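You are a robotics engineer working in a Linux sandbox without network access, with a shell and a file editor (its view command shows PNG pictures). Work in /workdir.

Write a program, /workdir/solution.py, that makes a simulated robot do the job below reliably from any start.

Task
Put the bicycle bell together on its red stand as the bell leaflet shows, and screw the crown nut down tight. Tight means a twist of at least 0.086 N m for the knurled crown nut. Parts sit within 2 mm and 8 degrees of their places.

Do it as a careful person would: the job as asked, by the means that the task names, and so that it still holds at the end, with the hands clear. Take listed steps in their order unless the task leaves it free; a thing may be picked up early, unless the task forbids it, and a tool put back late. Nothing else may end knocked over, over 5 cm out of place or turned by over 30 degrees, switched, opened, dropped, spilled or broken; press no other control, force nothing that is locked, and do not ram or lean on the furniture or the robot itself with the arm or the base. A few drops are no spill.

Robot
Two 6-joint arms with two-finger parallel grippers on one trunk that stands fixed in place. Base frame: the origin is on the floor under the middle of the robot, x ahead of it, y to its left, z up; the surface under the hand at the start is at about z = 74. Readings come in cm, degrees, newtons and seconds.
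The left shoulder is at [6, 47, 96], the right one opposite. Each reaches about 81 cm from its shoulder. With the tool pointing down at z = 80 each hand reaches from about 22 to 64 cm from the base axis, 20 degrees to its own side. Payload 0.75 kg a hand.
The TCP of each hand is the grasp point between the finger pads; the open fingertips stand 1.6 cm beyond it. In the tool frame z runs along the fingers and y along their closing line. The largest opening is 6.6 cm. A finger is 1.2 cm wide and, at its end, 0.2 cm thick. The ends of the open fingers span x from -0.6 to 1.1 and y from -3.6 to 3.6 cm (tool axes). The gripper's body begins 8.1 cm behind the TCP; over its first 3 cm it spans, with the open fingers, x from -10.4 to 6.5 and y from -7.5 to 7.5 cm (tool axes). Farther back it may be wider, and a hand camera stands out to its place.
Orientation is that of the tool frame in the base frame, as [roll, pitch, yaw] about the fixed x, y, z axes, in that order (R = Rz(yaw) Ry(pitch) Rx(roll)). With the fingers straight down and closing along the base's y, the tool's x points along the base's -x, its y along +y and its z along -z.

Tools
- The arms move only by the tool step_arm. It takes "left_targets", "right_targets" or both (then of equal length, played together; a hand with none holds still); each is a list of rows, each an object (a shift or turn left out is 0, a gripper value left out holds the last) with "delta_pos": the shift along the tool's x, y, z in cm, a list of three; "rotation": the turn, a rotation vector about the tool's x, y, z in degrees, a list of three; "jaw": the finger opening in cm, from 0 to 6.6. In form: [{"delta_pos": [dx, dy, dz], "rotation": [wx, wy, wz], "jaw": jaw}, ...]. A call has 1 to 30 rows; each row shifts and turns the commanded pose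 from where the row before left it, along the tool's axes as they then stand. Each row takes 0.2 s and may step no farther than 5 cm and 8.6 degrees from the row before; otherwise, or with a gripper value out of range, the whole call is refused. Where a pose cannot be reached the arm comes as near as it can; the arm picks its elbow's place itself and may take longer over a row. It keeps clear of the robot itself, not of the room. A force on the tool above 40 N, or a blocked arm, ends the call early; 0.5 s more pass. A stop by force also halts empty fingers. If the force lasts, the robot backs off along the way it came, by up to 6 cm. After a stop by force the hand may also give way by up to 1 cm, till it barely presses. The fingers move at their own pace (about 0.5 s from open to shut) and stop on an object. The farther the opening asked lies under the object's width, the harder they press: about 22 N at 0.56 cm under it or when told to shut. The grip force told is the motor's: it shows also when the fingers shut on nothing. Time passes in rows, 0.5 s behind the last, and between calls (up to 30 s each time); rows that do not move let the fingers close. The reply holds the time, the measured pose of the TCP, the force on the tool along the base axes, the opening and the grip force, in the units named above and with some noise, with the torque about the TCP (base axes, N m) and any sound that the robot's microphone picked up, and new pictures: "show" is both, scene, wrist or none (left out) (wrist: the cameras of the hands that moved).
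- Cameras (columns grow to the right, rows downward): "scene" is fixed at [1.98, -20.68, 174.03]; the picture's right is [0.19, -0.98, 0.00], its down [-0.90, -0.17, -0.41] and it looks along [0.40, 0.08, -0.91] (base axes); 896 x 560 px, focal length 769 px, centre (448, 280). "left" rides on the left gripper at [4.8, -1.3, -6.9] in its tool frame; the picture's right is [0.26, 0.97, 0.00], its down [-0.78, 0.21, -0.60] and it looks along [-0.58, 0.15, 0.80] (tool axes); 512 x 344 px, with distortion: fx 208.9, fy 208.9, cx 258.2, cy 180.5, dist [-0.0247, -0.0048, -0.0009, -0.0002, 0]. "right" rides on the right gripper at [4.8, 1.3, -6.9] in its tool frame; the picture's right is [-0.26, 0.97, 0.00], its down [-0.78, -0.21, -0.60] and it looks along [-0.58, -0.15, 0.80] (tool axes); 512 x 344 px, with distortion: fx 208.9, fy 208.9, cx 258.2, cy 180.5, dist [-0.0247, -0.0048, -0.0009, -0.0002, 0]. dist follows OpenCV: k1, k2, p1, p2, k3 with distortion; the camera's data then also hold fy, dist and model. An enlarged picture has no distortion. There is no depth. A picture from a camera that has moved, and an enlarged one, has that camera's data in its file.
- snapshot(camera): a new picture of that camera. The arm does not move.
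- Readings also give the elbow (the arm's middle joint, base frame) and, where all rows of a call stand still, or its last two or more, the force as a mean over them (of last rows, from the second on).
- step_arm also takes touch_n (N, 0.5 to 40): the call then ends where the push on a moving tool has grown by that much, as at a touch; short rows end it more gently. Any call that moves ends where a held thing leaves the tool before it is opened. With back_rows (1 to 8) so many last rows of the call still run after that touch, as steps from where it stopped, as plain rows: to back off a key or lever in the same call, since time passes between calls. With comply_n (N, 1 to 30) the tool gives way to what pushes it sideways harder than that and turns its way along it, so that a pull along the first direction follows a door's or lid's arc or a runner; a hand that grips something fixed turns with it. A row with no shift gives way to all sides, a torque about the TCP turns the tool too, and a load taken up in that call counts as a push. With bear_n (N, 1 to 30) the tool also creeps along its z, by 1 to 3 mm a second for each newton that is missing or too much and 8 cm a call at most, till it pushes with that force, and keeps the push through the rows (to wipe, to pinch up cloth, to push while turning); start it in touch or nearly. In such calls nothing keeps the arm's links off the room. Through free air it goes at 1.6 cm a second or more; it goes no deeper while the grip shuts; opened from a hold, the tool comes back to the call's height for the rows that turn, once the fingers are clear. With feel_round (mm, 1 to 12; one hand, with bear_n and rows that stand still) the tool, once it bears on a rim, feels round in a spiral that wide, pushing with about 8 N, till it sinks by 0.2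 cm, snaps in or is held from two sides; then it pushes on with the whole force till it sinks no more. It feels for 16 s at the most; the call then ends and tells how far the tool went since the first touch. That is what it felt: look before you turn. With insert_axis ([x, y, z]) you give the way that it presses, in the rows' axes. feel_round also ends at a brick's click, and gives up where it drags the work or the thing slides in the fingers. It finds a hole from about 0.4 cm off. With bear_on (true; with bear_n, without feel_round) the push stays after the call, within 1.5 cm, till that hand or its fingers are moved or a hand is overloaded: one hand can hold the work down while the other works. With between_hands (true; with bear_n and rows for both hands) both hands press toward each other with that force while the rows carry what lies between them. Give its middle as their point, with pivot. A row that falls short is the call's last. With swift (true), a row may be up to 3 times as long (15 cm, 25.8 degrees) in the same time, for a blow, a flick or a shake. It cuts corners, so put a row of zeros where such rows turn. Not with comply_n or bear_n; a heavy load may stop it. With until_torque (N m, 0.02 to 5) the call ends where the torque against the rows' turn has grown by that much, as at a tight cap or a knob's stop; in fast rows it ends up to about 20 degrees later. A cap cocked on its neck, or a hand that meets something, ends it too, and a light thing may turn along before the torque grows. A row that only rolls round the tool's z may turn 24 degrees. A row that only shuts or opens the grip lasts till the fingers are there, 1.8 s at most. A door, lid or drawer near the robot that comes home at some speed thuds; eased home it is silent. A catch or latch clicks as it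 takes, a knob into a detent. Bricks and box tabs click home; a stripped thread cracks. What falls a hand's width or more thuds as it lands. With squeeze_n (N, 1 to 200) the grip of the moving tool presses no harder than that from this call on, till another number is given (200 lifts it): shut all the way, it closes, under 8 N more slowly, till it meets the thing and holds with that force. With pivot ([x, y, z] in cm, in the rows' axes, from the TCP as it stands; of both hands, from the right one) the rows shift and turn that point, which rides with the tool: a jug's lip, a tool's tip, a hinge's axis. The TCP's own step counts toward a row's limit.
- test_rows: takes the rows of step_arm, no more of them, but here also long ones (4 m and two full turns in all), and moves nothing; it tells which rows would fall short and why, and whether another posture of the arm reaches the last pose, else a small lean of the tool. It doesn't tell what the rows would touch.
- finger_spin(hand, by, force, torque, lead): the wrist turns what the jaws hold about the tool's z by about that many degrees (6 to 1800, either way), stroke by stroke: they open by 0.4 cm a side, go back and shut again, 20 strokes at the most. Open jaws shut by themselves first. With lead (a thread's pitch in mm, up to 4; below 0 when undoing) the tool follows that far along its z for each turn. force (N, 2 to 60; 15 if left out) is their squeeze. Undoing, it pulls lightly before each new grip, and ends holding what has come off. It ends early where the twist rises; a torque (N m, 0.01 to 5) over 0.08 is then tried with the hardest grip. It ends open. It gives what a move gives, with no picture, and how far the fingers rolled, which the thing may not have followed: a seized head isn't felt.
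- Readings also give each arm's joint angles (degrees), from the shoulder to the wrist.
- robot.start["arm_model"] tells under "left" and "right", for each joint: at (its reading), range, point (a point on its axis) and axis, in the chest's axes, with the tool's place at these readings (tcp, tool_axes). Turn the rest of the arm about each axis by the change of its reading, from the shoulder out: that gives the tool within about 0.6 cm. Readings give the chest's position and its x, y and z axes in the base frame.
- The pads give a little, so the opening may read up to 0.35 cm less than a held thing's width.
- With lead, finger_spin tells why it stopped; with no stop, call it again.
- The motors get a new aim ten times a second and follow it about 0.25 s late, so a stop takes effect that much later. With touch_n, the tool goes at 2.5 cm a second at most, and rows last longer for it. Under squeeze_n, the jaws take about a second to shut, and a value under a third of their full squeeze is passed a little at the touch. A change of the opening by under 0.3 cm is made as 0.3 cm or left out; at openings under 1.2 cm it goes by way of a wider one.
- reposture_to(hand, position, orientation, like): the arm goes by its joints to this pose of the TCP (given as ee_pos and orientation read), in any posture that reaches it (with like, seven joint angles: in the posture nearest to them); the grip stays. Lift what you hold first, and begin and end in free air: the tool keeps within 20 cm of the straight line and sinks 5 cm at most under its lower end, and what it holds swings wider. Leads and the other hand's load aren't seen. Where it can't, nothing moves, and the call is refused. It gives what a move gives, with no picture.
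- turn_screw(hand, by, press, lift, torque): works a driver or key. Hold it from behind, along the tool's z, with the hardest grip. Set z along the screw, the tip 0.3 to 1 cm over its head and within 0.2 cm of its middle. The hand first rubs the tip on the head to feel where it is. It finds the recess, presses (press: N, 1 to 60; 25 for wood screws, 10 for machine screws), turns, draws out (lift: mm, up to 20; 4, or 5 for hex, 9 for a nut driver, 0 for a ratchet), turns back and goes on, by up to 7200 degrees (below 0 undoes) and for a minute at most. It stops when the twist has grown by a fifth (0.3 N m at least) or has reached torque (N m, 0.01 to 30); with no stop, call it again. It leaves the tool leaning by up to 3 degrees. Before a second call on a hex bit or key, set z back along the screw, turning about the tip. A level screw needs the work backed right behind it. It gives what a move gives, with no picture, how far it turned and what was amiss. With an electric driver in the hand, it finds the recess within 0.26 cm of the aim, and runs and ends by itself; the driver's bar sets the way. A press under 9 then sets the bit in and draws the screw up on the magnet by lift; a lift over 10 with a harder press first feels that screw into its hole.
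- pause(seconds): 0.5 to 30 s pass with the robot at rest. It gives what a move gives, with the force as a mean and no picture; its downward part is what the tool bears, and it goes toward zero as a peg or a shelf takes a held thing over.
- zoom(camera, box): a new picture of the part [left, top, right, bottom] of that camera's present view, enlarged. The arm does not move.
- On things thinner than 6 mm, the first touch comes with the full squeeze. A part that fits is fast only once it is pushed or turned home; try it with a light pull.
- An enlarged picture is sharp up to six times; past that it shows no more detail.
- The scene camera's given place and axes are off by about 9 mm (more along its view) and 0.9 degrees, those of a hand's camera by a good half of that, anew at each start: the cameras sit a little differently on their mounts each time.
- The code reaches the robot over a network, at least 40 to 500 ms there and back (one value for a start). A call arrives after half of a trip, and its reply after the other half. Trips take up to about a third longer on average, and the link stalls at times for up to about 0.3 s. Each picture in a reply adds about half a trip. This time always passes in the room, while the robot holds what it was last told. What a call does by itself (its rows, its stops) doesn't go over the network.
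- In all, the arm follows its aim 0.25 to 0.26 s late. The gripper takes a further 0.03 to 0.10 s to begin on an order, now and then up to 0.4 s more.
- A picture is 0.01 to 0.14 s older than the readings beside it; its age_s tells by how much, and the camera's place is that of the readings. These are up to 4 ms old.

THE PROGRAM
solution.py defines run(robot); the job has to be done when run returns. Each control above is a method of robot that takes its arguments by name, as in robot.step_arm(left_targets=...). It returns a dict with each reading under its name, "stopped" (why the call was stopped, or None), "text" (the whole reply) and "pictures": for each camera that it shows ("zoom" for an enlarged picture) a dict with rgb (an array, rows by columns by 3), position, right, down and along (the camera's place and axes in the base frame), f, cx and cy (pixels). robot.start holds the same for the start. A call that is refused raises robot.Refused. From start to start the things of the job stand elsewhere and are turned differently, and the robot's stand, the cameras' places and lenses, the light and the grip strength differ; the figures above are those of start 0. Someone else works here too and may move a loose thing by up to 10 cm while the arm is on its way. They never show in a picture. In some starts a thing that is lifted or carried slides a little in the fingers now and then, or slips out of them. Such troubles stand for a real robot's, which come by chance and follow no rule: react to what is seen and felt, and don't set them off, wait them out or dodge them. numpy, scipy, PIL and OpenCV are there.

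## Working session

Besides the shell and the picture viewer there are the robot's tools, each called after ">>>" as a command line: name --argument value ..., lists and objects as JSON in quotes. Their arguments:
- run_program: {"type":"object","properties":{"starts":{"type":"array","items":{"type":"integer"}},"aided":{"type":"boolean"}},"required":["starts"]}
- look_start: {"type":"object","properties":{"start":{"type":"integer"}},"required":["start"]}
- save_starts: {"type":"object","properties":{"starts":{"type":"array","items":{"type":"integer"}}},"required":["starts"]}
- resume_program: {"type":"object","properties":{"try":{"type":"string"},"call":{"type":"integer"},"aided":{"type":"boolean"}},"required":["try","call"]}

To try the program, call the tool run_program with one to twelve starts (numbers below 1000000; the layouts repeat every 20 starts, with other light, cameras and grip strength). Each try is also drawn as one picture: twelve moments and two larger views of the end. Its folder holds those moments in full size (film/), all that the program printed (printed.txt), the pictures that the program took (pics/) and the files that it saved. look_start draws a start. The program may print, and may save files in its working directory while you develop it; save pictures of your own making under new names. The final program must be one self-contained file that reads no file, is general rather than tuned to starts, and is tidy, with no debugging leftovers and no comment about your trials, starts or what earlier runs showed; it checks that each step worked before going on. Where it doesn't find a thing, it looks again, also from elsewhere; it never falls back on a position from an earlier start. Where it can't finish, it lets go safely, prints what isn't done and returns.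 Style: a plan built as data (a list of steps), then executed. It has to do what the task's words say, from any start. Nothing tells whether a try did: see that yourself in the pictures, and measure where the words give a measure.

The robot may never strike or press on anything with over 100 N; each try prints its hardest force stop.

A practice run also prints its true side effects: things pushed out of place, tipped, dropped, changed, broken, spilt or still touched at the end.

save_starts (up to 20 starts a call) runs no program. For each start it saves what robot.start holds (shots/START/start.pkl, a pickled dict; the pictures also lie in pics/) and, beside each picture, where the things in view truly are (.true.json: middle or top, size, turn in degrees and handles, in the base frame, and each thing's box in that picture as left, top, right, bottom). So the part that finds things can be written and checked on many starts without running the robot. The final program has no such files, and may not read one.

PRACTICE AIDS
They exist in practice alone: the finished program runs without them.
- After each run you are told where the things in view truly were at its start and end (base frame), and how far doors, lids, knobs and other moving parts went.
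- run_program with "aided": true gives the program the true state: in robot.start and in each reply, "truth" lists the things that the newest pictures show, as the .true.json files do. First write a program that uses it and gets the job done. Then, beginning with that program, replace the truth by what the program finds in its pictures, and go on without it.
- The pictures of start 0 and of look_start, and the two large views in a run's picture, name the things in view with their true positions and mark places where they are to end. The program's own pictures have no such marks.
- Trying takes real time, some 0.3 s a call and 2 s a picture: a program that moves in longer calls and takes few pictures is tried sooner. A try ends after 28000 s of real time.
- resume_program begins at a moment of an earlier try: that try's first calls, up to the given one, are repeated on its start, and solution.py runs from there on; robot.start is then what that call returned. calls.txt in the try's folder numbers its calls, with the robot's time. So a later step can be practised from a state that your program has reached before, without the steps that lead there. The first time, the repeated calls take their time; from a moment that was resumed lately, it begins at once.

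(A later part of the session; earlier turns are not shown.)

View /workdir/runs/002_start14/film.png

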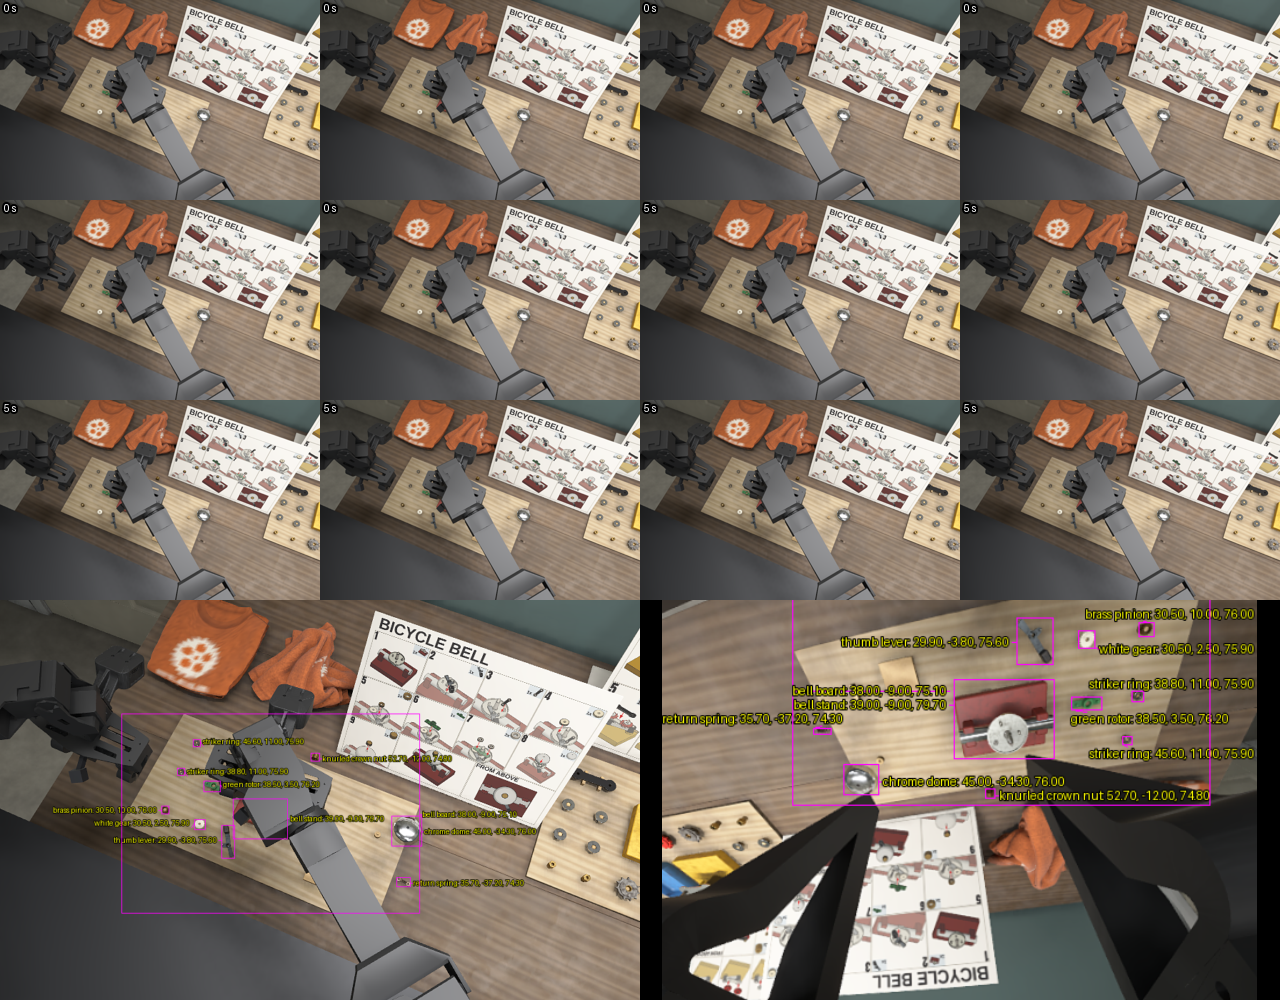

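View /workdir/runs/002_start14/all.png

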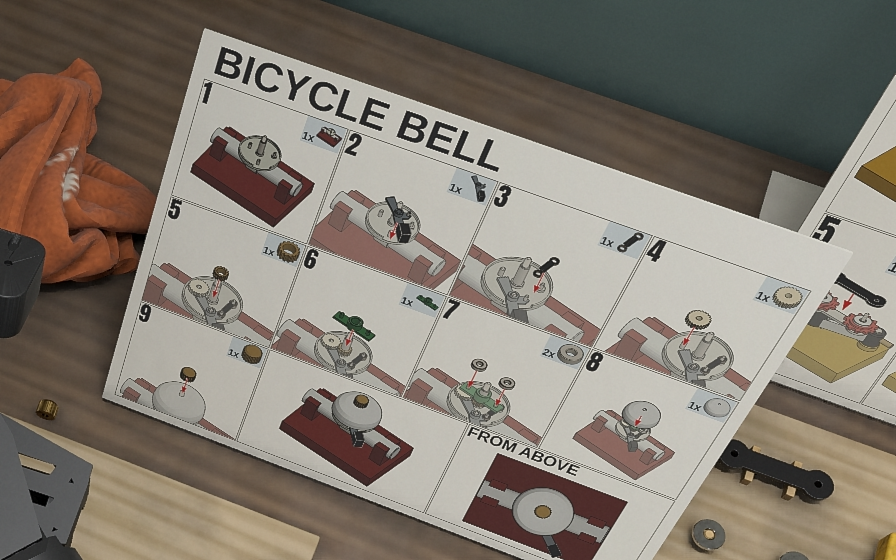

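```bash
cd /workdir; cat > mont.py <<'EOF'
import sys, cv2, numpy as np
def mont(files, out, cols=2, scale=1.0, label=True):
    ims=[]
    for f in files:
        im=cv2.imread(f) if isinstance(f,str) else f
        if scale!=1: im=cv2.resize(im,None,fx=scale,fy=scale,interpolation=cv2.INTER_AREA if scale<1 else cv2.INTER_CUBIC)
        im=im.copy()
        if label and isinstance(f,str): cv2.putText(im,f.split('/')[-1][:-4],(4,16),0,0.55,(0,255,255),1,cv2.LINE_AA)
        ims.append(im)
    h=max(i.shape[0] for i in ims); w=max(i.shape[1] for i in ims)
    rows=(len(ims)+cols-1)//cols
    M=np.zeros((rows*h,cols*w,3),np.uint8)
    for k,i in enumerate(ims): M[k//cols*h:k//cols*h+i.shape[0],k%cols*w:k%cols*w+i.shape[1]]=i
    cv2.imwrite(out,M)
if __name__=='__main__':
    mont(sys.argv[4:],sys.argv[1],int(sys.argv[2]),float(sys.argv[3]))
EOF
python3 mont.py pics/a.png 2 1 runs/002_start14/p{1,2,3,4}.png
```

```text
(no output)
```

View /workdir/pics/a.png

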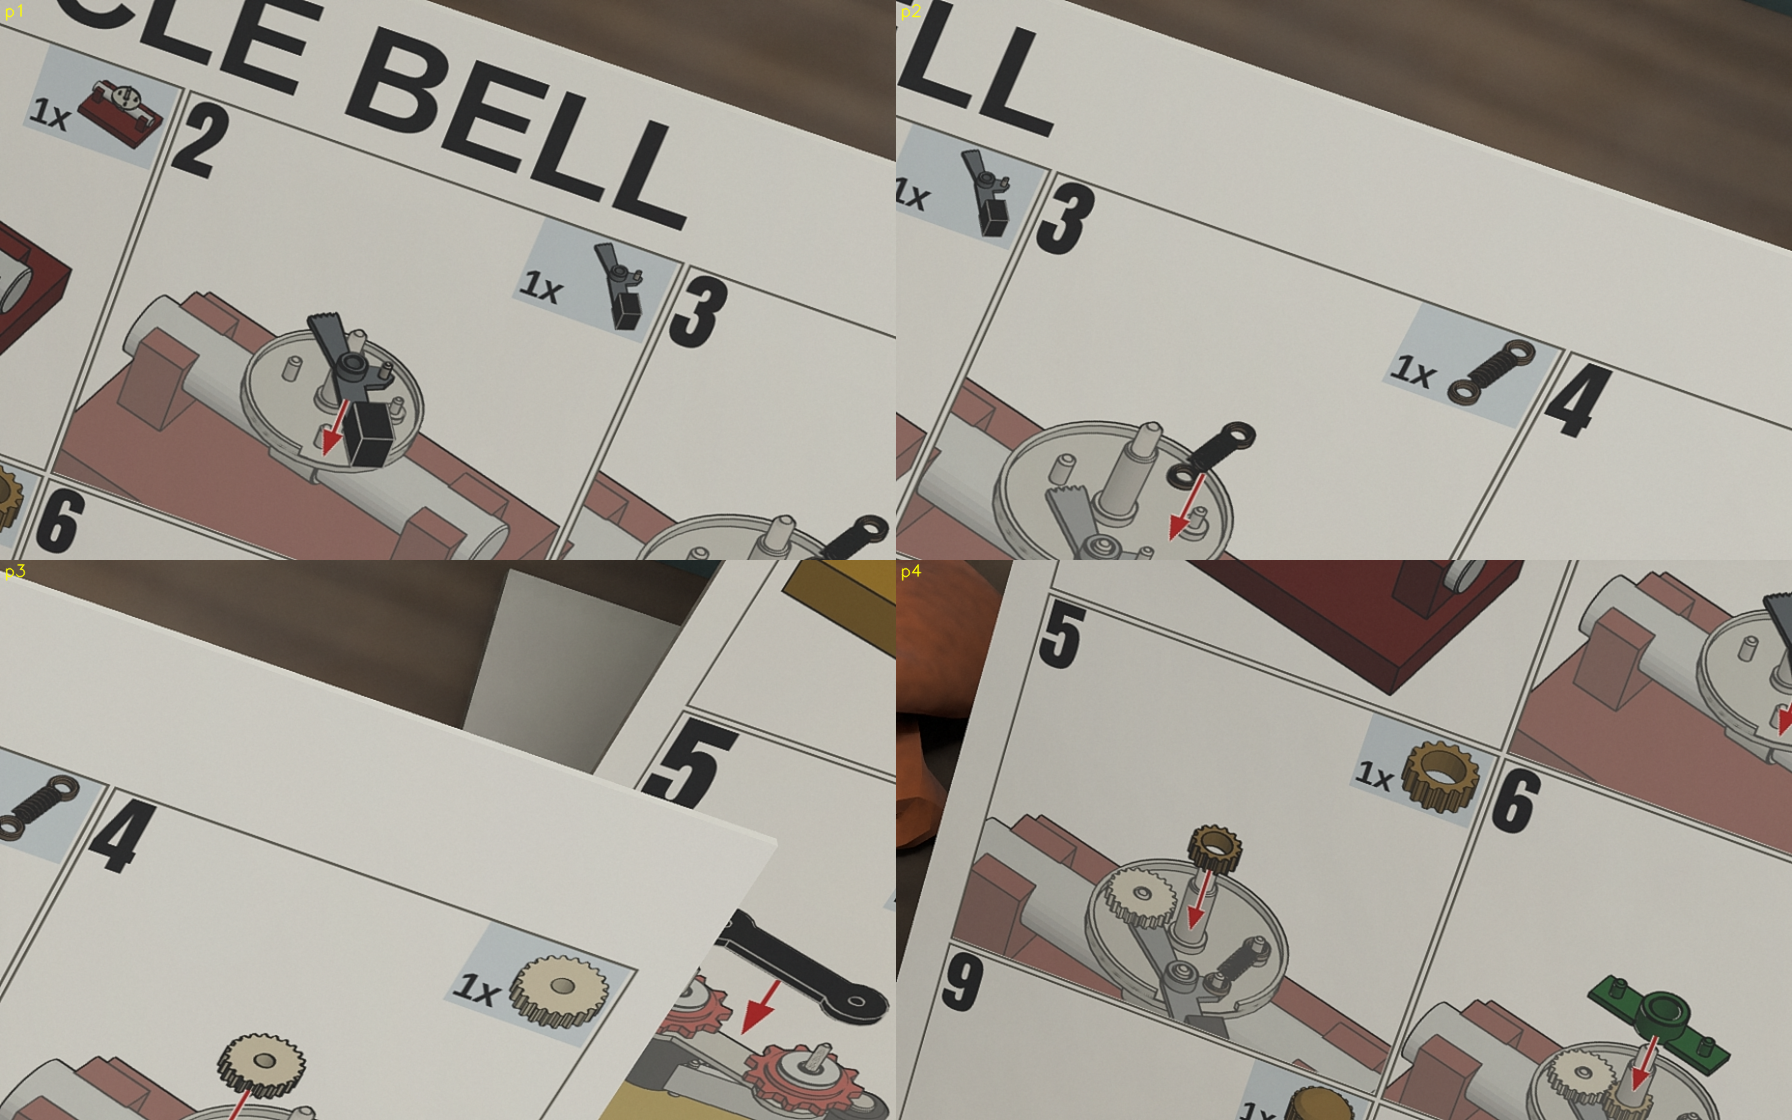

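```bash
cd /workdir; cat > solution.py <<'EOF'
import numpy as np, cv2
def run(robot):
    def z(name, cam, box):
        r = robot.zoom(camera=cam, box=box)
        p = r['pictures']['zoom']
        cv2.imwrite(name+'.png', p['rgb'][:,:,::-1])
        return r
    k=0
    for (x,y) in [(255,160),(390,225),(510,280),(690,345),(210,290),(345,345),(480,395),(640,430),(180,395),(350,435),(545,505)]:
        X=(x-59.7)/1436*769.3+448; Y=(y-522.7)/1436*769.3+280
        z('p%d'%k,'scene',[X-60,Y-37,X+60,Y+37]);k+=1
EOF
```

```text
(no output)
```

>>> run_program --starts '[14]'

```text
start 14: the program ran to its end; ended at 5 s after 11 calls; force stops 0; side effects: none; picture: runs/003_start14/film.png
truly, at the start (base frame, cm): thumb lever middle [29.9, -3.8, 75.6], turned 77.0 degrees; return spring middle [35.7, -37.2, 74.3], turned -96.0 degrees; white gear middle [30.5, 2.5, 75.9], turned -90.0 degrees; brass pinion middle [30.5, 10.0, 76.0], turned -90.0 degrees; green rotor middle [38.5, 3.5, 76.2], turned -90.0 degrees; striker ring middle [38.8, 11.0, 75.9], turned -90.0 degrees; striker ring middle [45.6, 11.0, 75.9], turned -90.0 degrees; chrome dome middle [45.0, -34.3, 76.0], turned -135.0 degrees; knurled crown nut middle [52.7, -12.0, 74.8], turned -85.0 degrees; bell stand middle [39.0, -9.0, 79.7], turned -90.0 degrees; bell board middle [38.0, -9.0, 75.1], turned -90.0 degrees
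truly, at the end (base frame, cm): thumb lever middle [29.9, -3.8, 75.6], turned 77.0 degrees; return spring middle [35.7, -37.2, 74.3], turned -96.0 degrees; white gear middle [30.5, 2.5, 75.9], turned -90.0 degrees; brass pinion middle [30.5, 10.0, 76.0], turned -90.0 degrees; green rotor middle [38.5, 3.5, 76.2], turned -90.0 degrees; striker ring middle [38.8, 11.0, 75.9], turned -90.0 degrees; striker ring middle [45.6, 11.0, 75.9], turned -90.0 degrees; chrome dome middle [45.0, -34.3, 76.0], turned -135.0 degrees; knurled crown nut middle [52.7, -12.0, 74.8], turned -85.0 degrees; bell stand middle [39.0, -9.0, 79.7], turned -90.0 degrees; bell board middle [38.0, -9.0, 75.1], turned -90.0 degrees
```

```bash
cd /workdir; python3 mont.py pics/a.png 2 1 runs/003_start14/p{0,1,2,3,5,6}.png; python3 mont.py pics/b.png 2 1 runs/003_start14/p{7,8,9,10}.png
```

```text
(no output)
```

View /workdir/pics/a.png

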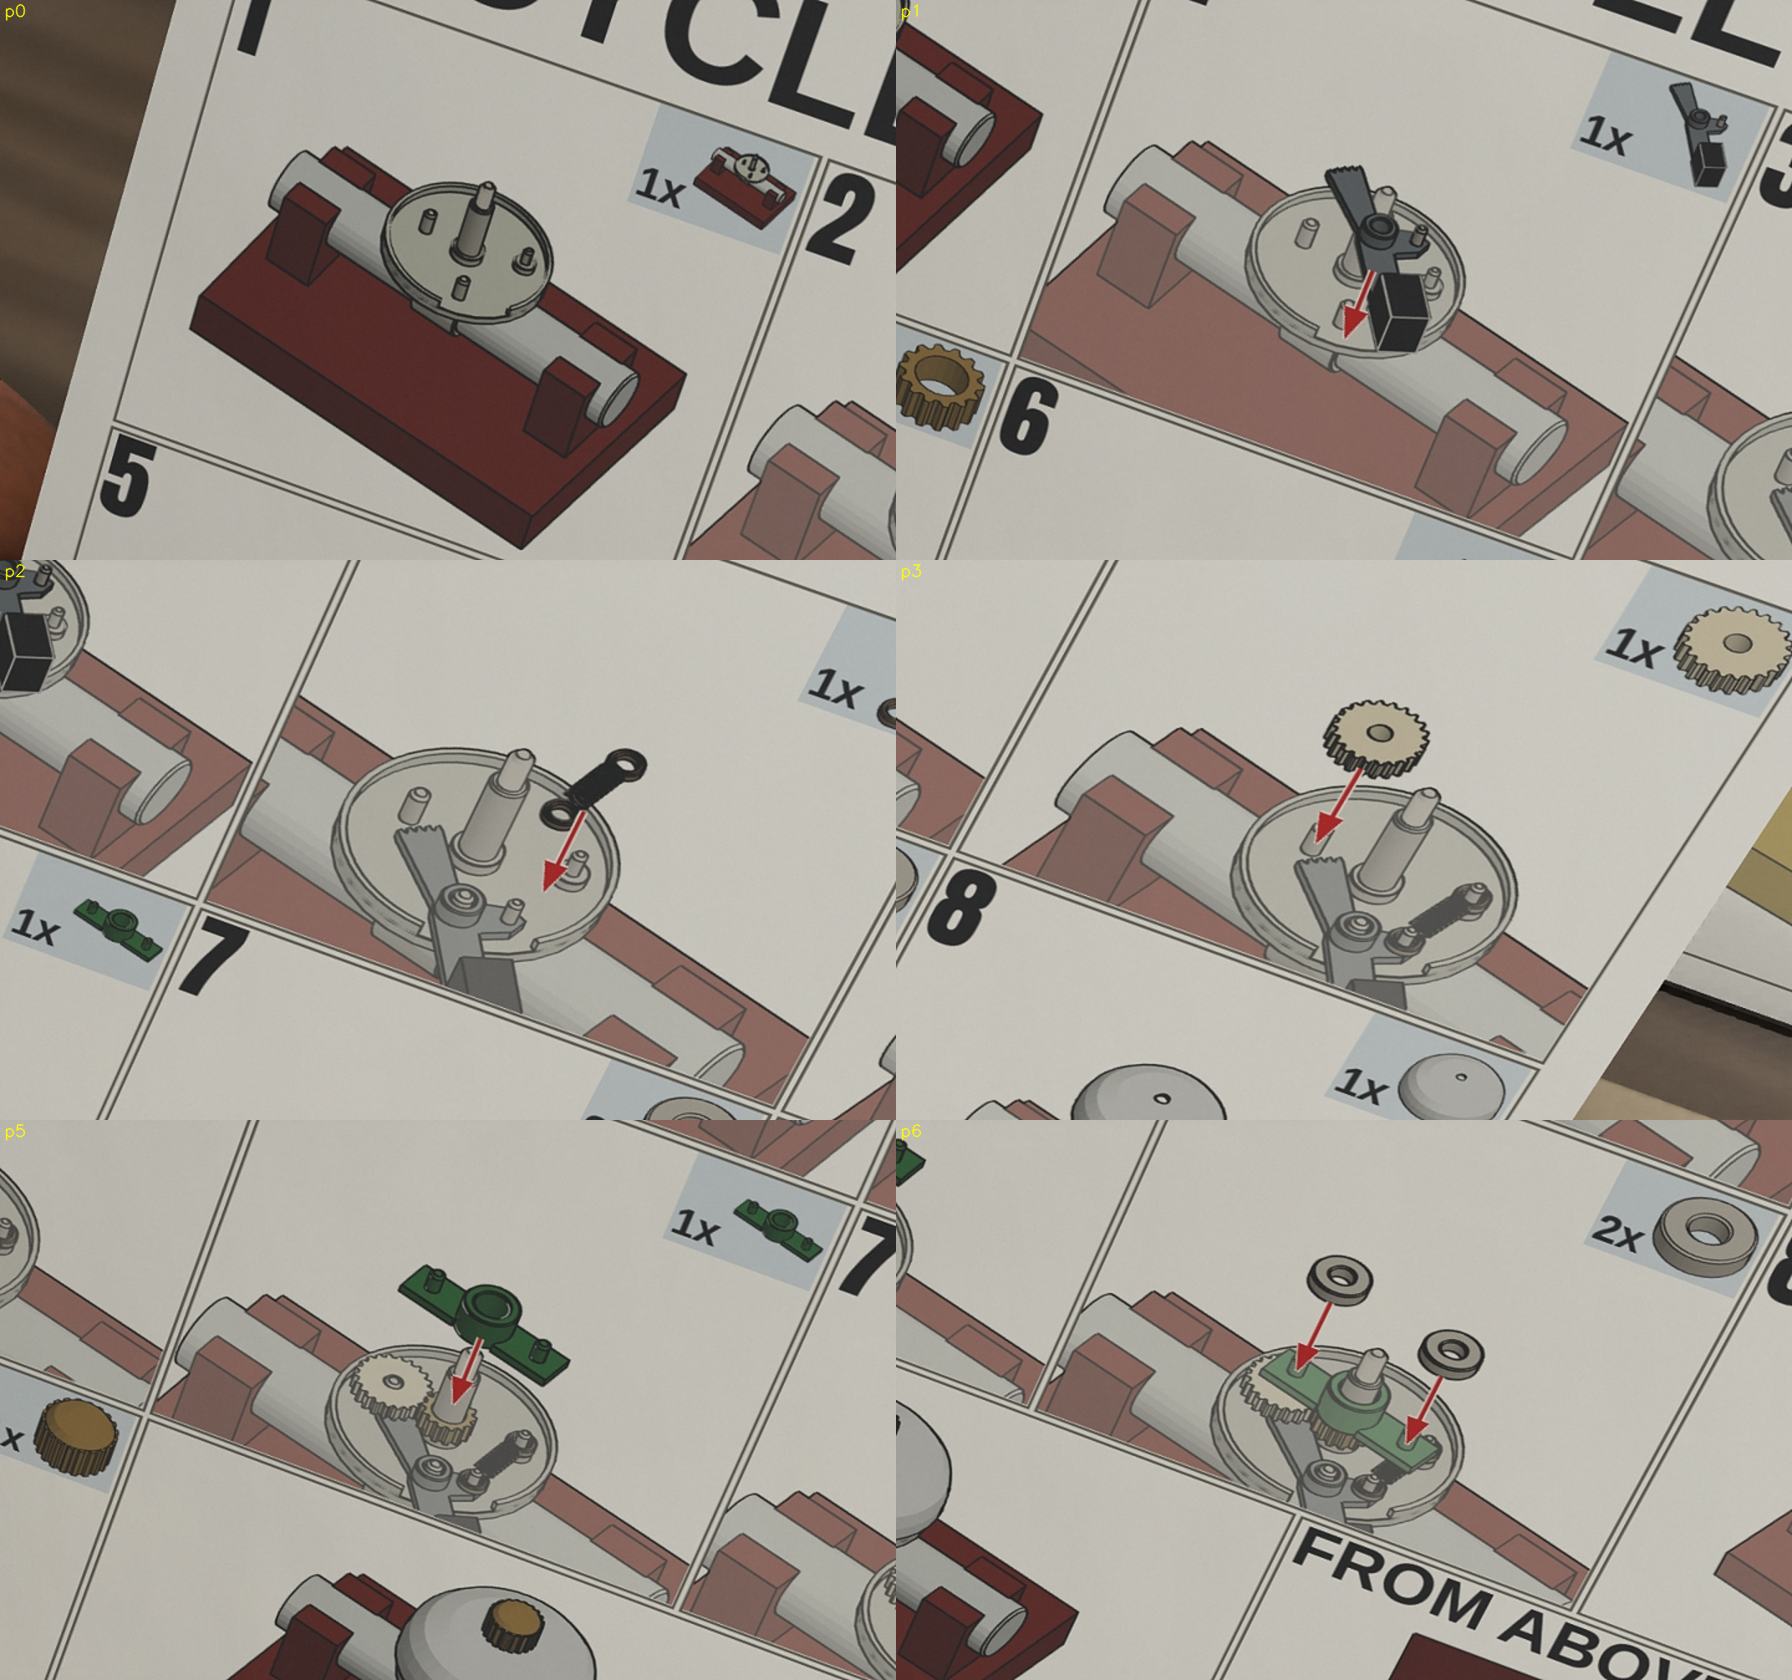

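View /workdir/pics/b.png

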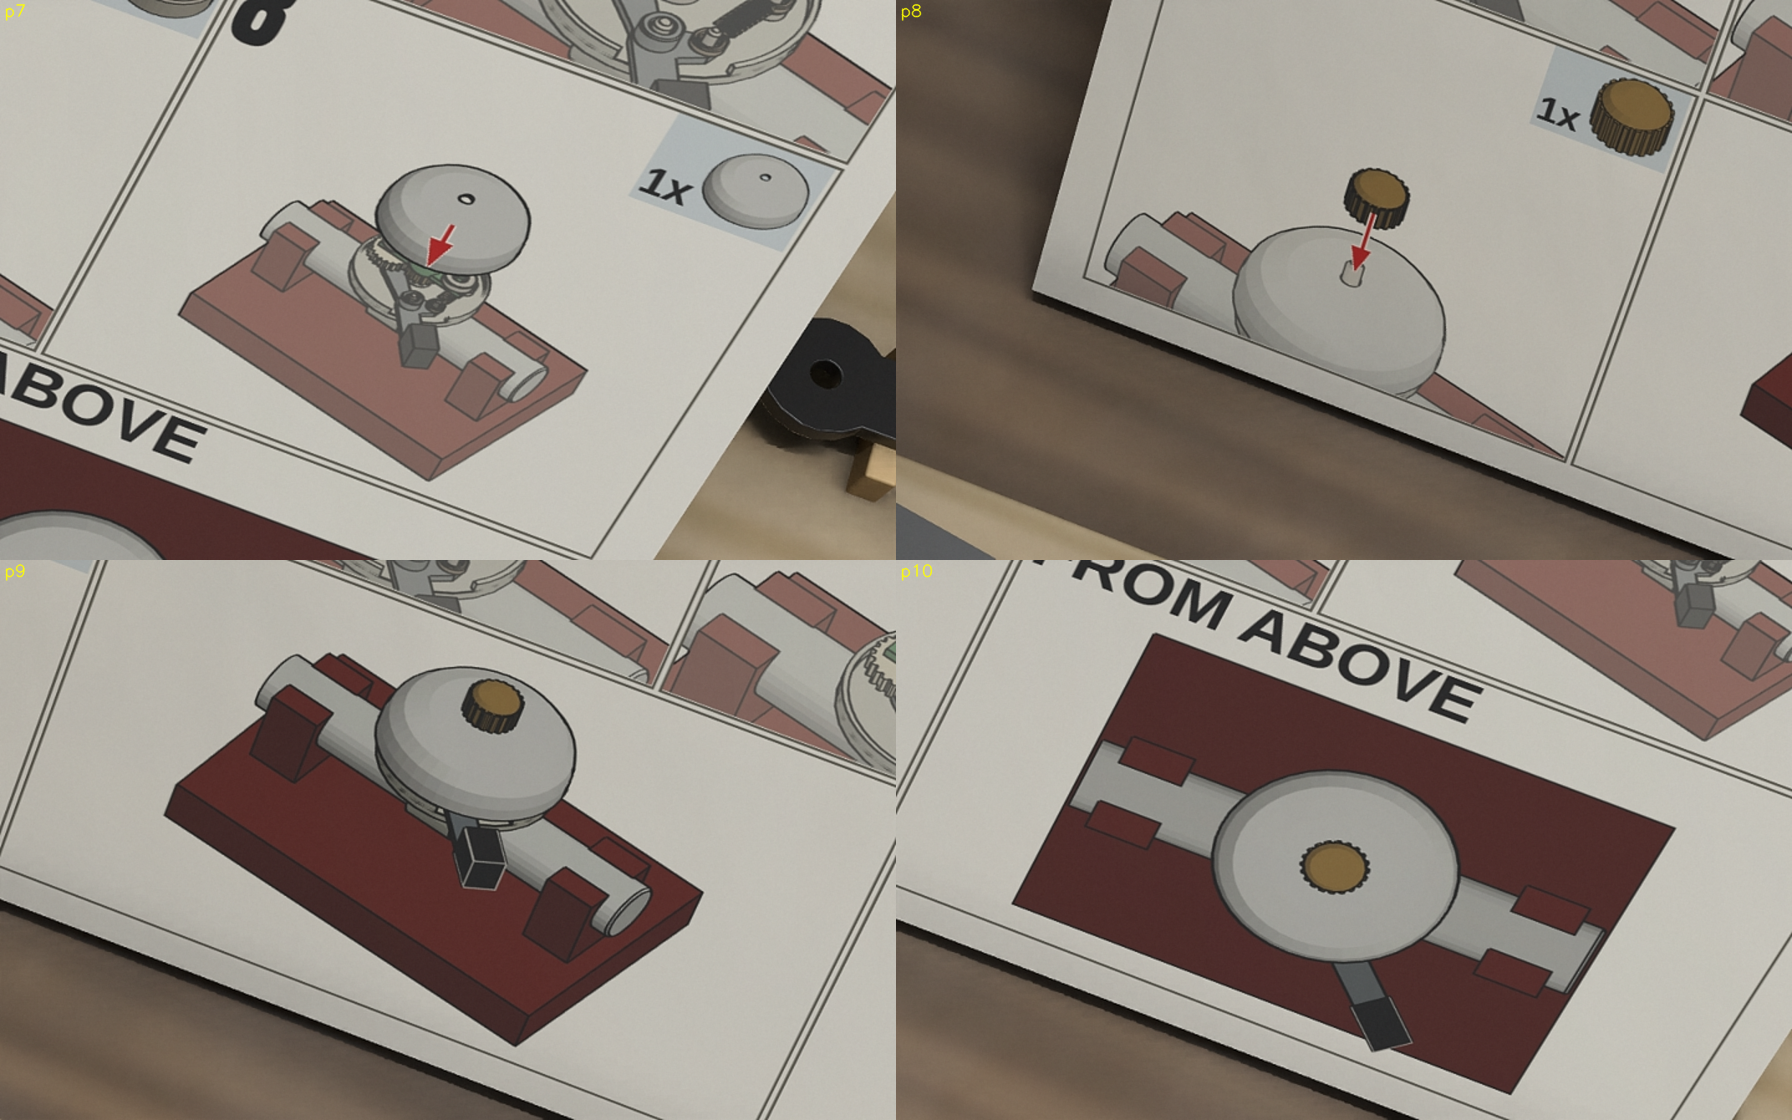

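```bash
mkdir -p /workdir/dev; cd /workdir; cat > dev/lib0.py <<'EOF'
import numpy as np, cv2, pickle, time
from scipy.spatial.transform import Rotation as Rot
np.set_printoptions(precision=3, suppress=True, linewidth=200)
def eul(o): return Rot.from_euler('xyz', o, degrees=True).as_matrix()
def rv(v): return Rot.from_rotvec(v, degrees=True).as_matrix()
def rvec(R): return Rot.from_matrix(R).as_rotvec(degrees=True)
DOWN=np.diag([-1.,1,-1])
def down(yaw=0, pitch=0, roll=0): return rv([0,0,yaw])@rv([0,pitch,0])@rv([roll,0,0])@DOWN
class Arm:
    def __init__(s, robot, hand):
        s.robot=robot; s.hand=hand; s.r=robot.start
        s.cp,s.cR=s.pose()
    def pose(s): return np.array(s.r[s.hand+'_ee_pos']), eul(s.r[s.hand+'_orientation'])
    def rows(s,p,R,step=3.,turn=7.,jaw=None):
        d=np.asarray(p,float)-s.cp; w=rvec(s.cR.T@R)
        n=max(1,int(np.ceil(max(np.linalg.norm(d)/step,np.linalg.norm(w)/turn))))
        out=[]; Rk=s.cR
        for k in range(n):
            row={'delta_pos':(Rk.T@d/n).tolist(),'rotation':(w/n).tolist()}
            if jaw is not None: row['jaw']=jaw
            out.append(row); Rk=Rk@rv(w/n)
        return out
    def send(s,rows,**kw):
        for i in range(0,len(rows),30):
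            s.r=s.robot.step_arm(**{s.hand+'_targets':rows[i:i+30]},**kw)
            if s.r['stopped']: print('STOP',s.r['stopped'])
        return s.r
    def go(s,p,R=None,step=3.,turn=7.,jaw=None,hold=0,**kw):
        R=s.cR if R is None else R
        r=s.send(s.rows(p,R,step,turn,jaw)+[{}]*hold,**kw); s.cp=np.array(p,float); s.cR=R
        return r
    def show(s,tag=''):
        p,R=s.pose()
        print(tag,'t=%.1f'%s.r['t'],'cmd',s.cp,'err',p-s.cp,'rot',rvec(R@s.cR.T),'F',s.r[s.hand+'_contact_force'],'w',s.r[s.hand+'_width'],'q',s.r[s.hand+'_joint angles'])
def project(pic,P):
    d=np.atleast_2d(P)-pic['position']
    z=d@pic['along']
    return np.stack([pic['cx']+pic['f']*(d@pic['right'])/z, pic['cy']+pic['f']*(d@pic['down'])/z],1)
LOG=[]
def keep(name,pic,arm=None):
    cv2.imwrite(name+'.png',pic['rgb'][:,:,::-1])
    d={k:v for k,v in pic.items() if k!='rgb'}; d['name']=name
    if arm: d['reading']={k:v for k,v in arm.r.items() if k not in('pictures','text','arm_model')}; d['cmd']=(arm.cp,arm.cR)
    LOG.append(d); pickle.dump(LOG,open('log.pkl','wb'))
def zoom(arm,name,c=None,k=3.):
    c=(258,150) if c is None else c
    w,h=256/k,172/k
    cx=float(np.clip(c[0],w,512-w)); cy=float(np.clip(c[1],h,344-h))
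    r=arm.robot.zoom(camera=arm.hand,box=[cx-w,cy-h,cx+w,cy+h]); keep(name,r['pictures']['zoom'],arm); return r['pictures']['zoom']
CAM={'left':(np.array([4.8,-1.3,-6.9]),np.array([[.26,.97,0],[-.78,.21,-.6],[-.58,.15,.8]])),'right':(np.array([4.8,1.3,-6.9]),np.array([[-.26,.97,0],[-.78,-.21,-.6],[-.58,-.15,.8]]))}
def pix(arm,P):
    p,R=arm.pose(); c,A=CAM[arm.hand]
    v=A@(R.T@(np.asarray(P)-p)-c)
    return 258.2+208.9*v[0]/v[2],180.5+208.9*v[1]/v[2]
EOF
cat > dev/e1.py <<'EOF'
def run(robot):
    print(robot.start['truth'])
    a=Arm(robot,'right')
    for i in range(3):
        a.go(a.cp); a.show('zero')
    print(a.r['text']); print(a.r.keys())
    a.go([44,-4,90],down(0)); a.show('go')
    for i in range(3):
        a.go(a.cp); a.show('zero')
    keep('n0',robot.snapshot(camera='right')['pictures']['right'],a)
    zoom(a,'z0',pix(a,[44,-4,82]),1.0)
    zoom(a,'z1',pix(a,[44,-4,82]),2.5)
    zoom(a,'z2',pix(a,[44,-4,82]),6)
    for ax in range(3):
      for sgn in (1,-1,):
        for i in range(8):
            d=np.zeros(3); d[ax]=0.1*sgn
            a.go(a.cp+d); a.show('s')
    a.go(a.cp,jaw=1.5,hold=4); a.show()
    zoom(a,'z3',(258,150),2.5)
    a.go(a.cp,jaw=0,hold=4); a.show()
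    zoom(a,'z4',(258,150),2.5)
    print(a.r['text'])
EOF
cat dev/lib0.py dev/e1.py > solution.py
```

```text
(no output)
```

>>> run_program --starts '[0]' --aided true

```text
start 0: the program ran to its end; ended at 60 s after 63 calls; force stops 0; side effects: none; picture: runs/004_start0/film.png
truly, at the start (base frame, cm): thumb lever middle [50.6, -33.3, 74.7], turned 52.0 degrees; return spring middle [45.7, -14.9, 75.2], turned -16.0 degrees; white gear middle [35.5, 7.5, 75.9], turned -90.0 degrees; brass pinion middle [35.5, 15.0, 76.0], turned -90.0 degrees; green rotor middle [43.5, 8.5, 76.2], turned -90.0 degrees; striker ring middle [43.8, 16.0, 75.9], turned -90.0 degrees; striker ring middle [50.6, 16.0, 75.9], turned -90.0 degrees; chrome dome middle [53.1, 0.6, 76.0], turned -5.0 degrees; knurled crown nut middle [51.4, 9.5, 75.5], turned -136.0 degrees; bell stand middle [44.0, -4.0, 79.7], turned -90.0 degrees; bell board middle [43.0, -4.0, 75.1], turned -90.0 degrees; folded orange t-shirt middle [72.5, 24.2, 77.1], turned -89.0 degrees
truly, at the end (base frame, cm): thumb lever middle [50.6, -33.3, 74.7], turned 52.0 degrees; return spring middle [45.7, -14.9, 75.2], turned -16.0 degrees; white gear middle [35.5, 7.5, 75.9], turned -90.0 degrees; brass pinion middle [35.5, 15.0, 76.0], turned -90.0 degrees; green rotor middle [43.5, 8.5, 76.2], turned -90.0 degrees; striker ring middle [43.8, 16.0, 75.9], turned -90.0 degrees; striker ring middle [50.6, 16.0, 75.9], turned -90.0 degrees; chrome dome middle [53.1, 0.6, 76.0], turned -5.0 degrees; knurled crown nut middle [51.4, 9.5, 75.5], turned -136.0 degrees; bell stand middle [44.0, -4.0, 79.7], turned -90.0 degrees; bell board middle [43.0, -4.0, 75.1], turned -90.0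 degrees; orange t-shirt middle [73.7, 1.5, 76.6], its own corners (two of the hem, then the upper outer ends) [[71.4, 7.0, 74.6], [76.1, 4.5, 74.2], [70.3, 0.6, 74.1], [88.3, 1.7, 74.7]], the middle of its top edge [77.5, -2.4, 74.2], 20% lying open; bell leaflet middle [70.0, -31.5, 87.3], turned -90.0 degrees; folded orange t-shirt middle [72.5, 24.2, 77.1], turned -89.0 degrees; folded orange t-shirt middle [73.0, 24.8, 75.0], turned -91.0 degrees
] w 6.6 q [48.5, 54.5, 0.0, 33.9, 0.0, 93.1, 48.9]
s t=47.7 cmd [44.  -4.  90.8] err [-0.01 -0.04 -1.36] rot [-1.097  0.904 -0.391] F [-2.1, -1.7, -3.2] w 6.6 q [48.5, 54.4, 0.0, 34.0, 0.0, 93.0, 48.9]
s t=48.7 cmd [44.  -4.  90.7] err [ 0.01 -0.03 -1.23] rot [-1.097  0.904 -0.391] F [7.2, 8.2, 0.6] w 6.6 q [48.5, 54.5, 0.0, 33.9, 0.0, 93.1, 48.9]
s t=49.6 cmd [44.  -4.  90.6] err [ 0.03 -0.01 -1.14] rot [-0.997  0.803 -0.393] F [12.8, 13.8, 2.4] w 6.6 q [48.5, 54.5, 0.0, 33.9, 0.0, 93.0, 48.9]
s t=50.6 cmd [44.  -4.  90.5] err [ 0.03 -0.02 -1.04] rot [-0.997  0.803 -0.393] F [11.1, 13.5, 2.2] w 6.6 q [48.5, 54.5, 0.0, 33.9, 0.0, 93.0, 48.9]
s t=51.5 cmd [44.  -4.  90.4] err [-0.04 -0.12 -1.53] rot [-1.396  1.105 -0.387] F [15.2, 17.7, 1.5] w 6.6 q [48.5, 54.6, 0.0, 34.9, 0.0, 92.3, 48.9]
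s t=52.5 cmd [44.  -4.  90.3] err [-0.06 -0.14 -1.45] rot [-1.396  1.205 -0.385] F [-2.4, -1.7, -2.4] w 6.6 q [48.5, 54.5, 0.0, 35.1, 0.0, 92.2, 48.9]
s t=53.5 cmd [44.  -4.  90.2] err [-0.02 -0.11 -1.32] rot [-1.296  1.104 -0.387] F [8.6, 8.7, 0.0] w 6.6 q [48.5, 54.5, 0.0, 35.0, 0.0, 92.2, 48.9]
s t=54.4 cmd [44.  -4.  90.1] err [-0.01 -0.07 -1.42] rot [-1.296  1.104 -0.387] F [13.9, 15.4, 1.2] w 6.6 q [48.5, 54.5, 0.0, 35.3, 0.0, 91.8, 48.9]
s t=55.4 cmd [44. -4. 90.] err [-0.06 -0.14 -1.65] rot [-1.396  1.205 -0.385] F [14.0, 16.3, 1.5] w 6.6 q [48.5, 54.6, 0.0, 35.9, 0.0, 91.4, 48.9]
 t=57.3 cmd [44. -4. 90.] err [-0.08 -0.15 -1.95] rot [-1.399  1.201 -0.085] F [14.9, 17.4, 0.3] w 1.47 q [48.5, 54.4, 0.0, 36.8, 0.0, 90.6, 48.6]
 t=59.4 cmd [44. -4. 90.] err [-0.09 -0.16 -1.91] rot [-1.299  1.101 -0.088] F [12.4, 14.2, 0.2] w 0.0 q [48.5, 54.3, 0.0, 36.9, 0.0, 90.6, 48.6]
t: 59.4
left_ee_pos: [37.09, 19.34, 101.11]
left_orientation: [179.6, -0.6, -180.0]
left_contact_force: [0.5, 0.4, -0.1]
left_mean force: [-0.1, 0.11, -0.3]
left_moment: [0.0, -0.04, 0.0]
left_width: 6.6
left_grip_force: 0.1
left_joint angles: [41.6, 11.9, 0.0, 83.9, 0.2, 85.0, 41.5]
left_elbow: [15.01, 38.99, 124.11]
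right_ee_pos: [43.91, -4.16, 88.09]
right_orientation: [-178.7, -1.1, 179.9]
right_contact_force: [12.4, 14.2, 0.2]
right_mean force: [13.29, 14.79, -0.01]
right_moment: [-0.18, 0.14, 0.0]
right_width: 0.0
right_grip_force: 17.1
right_joint angles: [48.5, 54.3, 0.0, 36.9, 0.0, 90.6, 48.6]
right_elbow: [24.48, -26.2, 108.71]
right joints allow a turn about the tool's z of: [120.0, -220.0]
chest position: [-0.03, -0.0, 96.0]
chest axes: [[1.0, 0.0, 0.0], [0.0, 1.0, 0.0], [0.0, 0.0, 1.0]]
```

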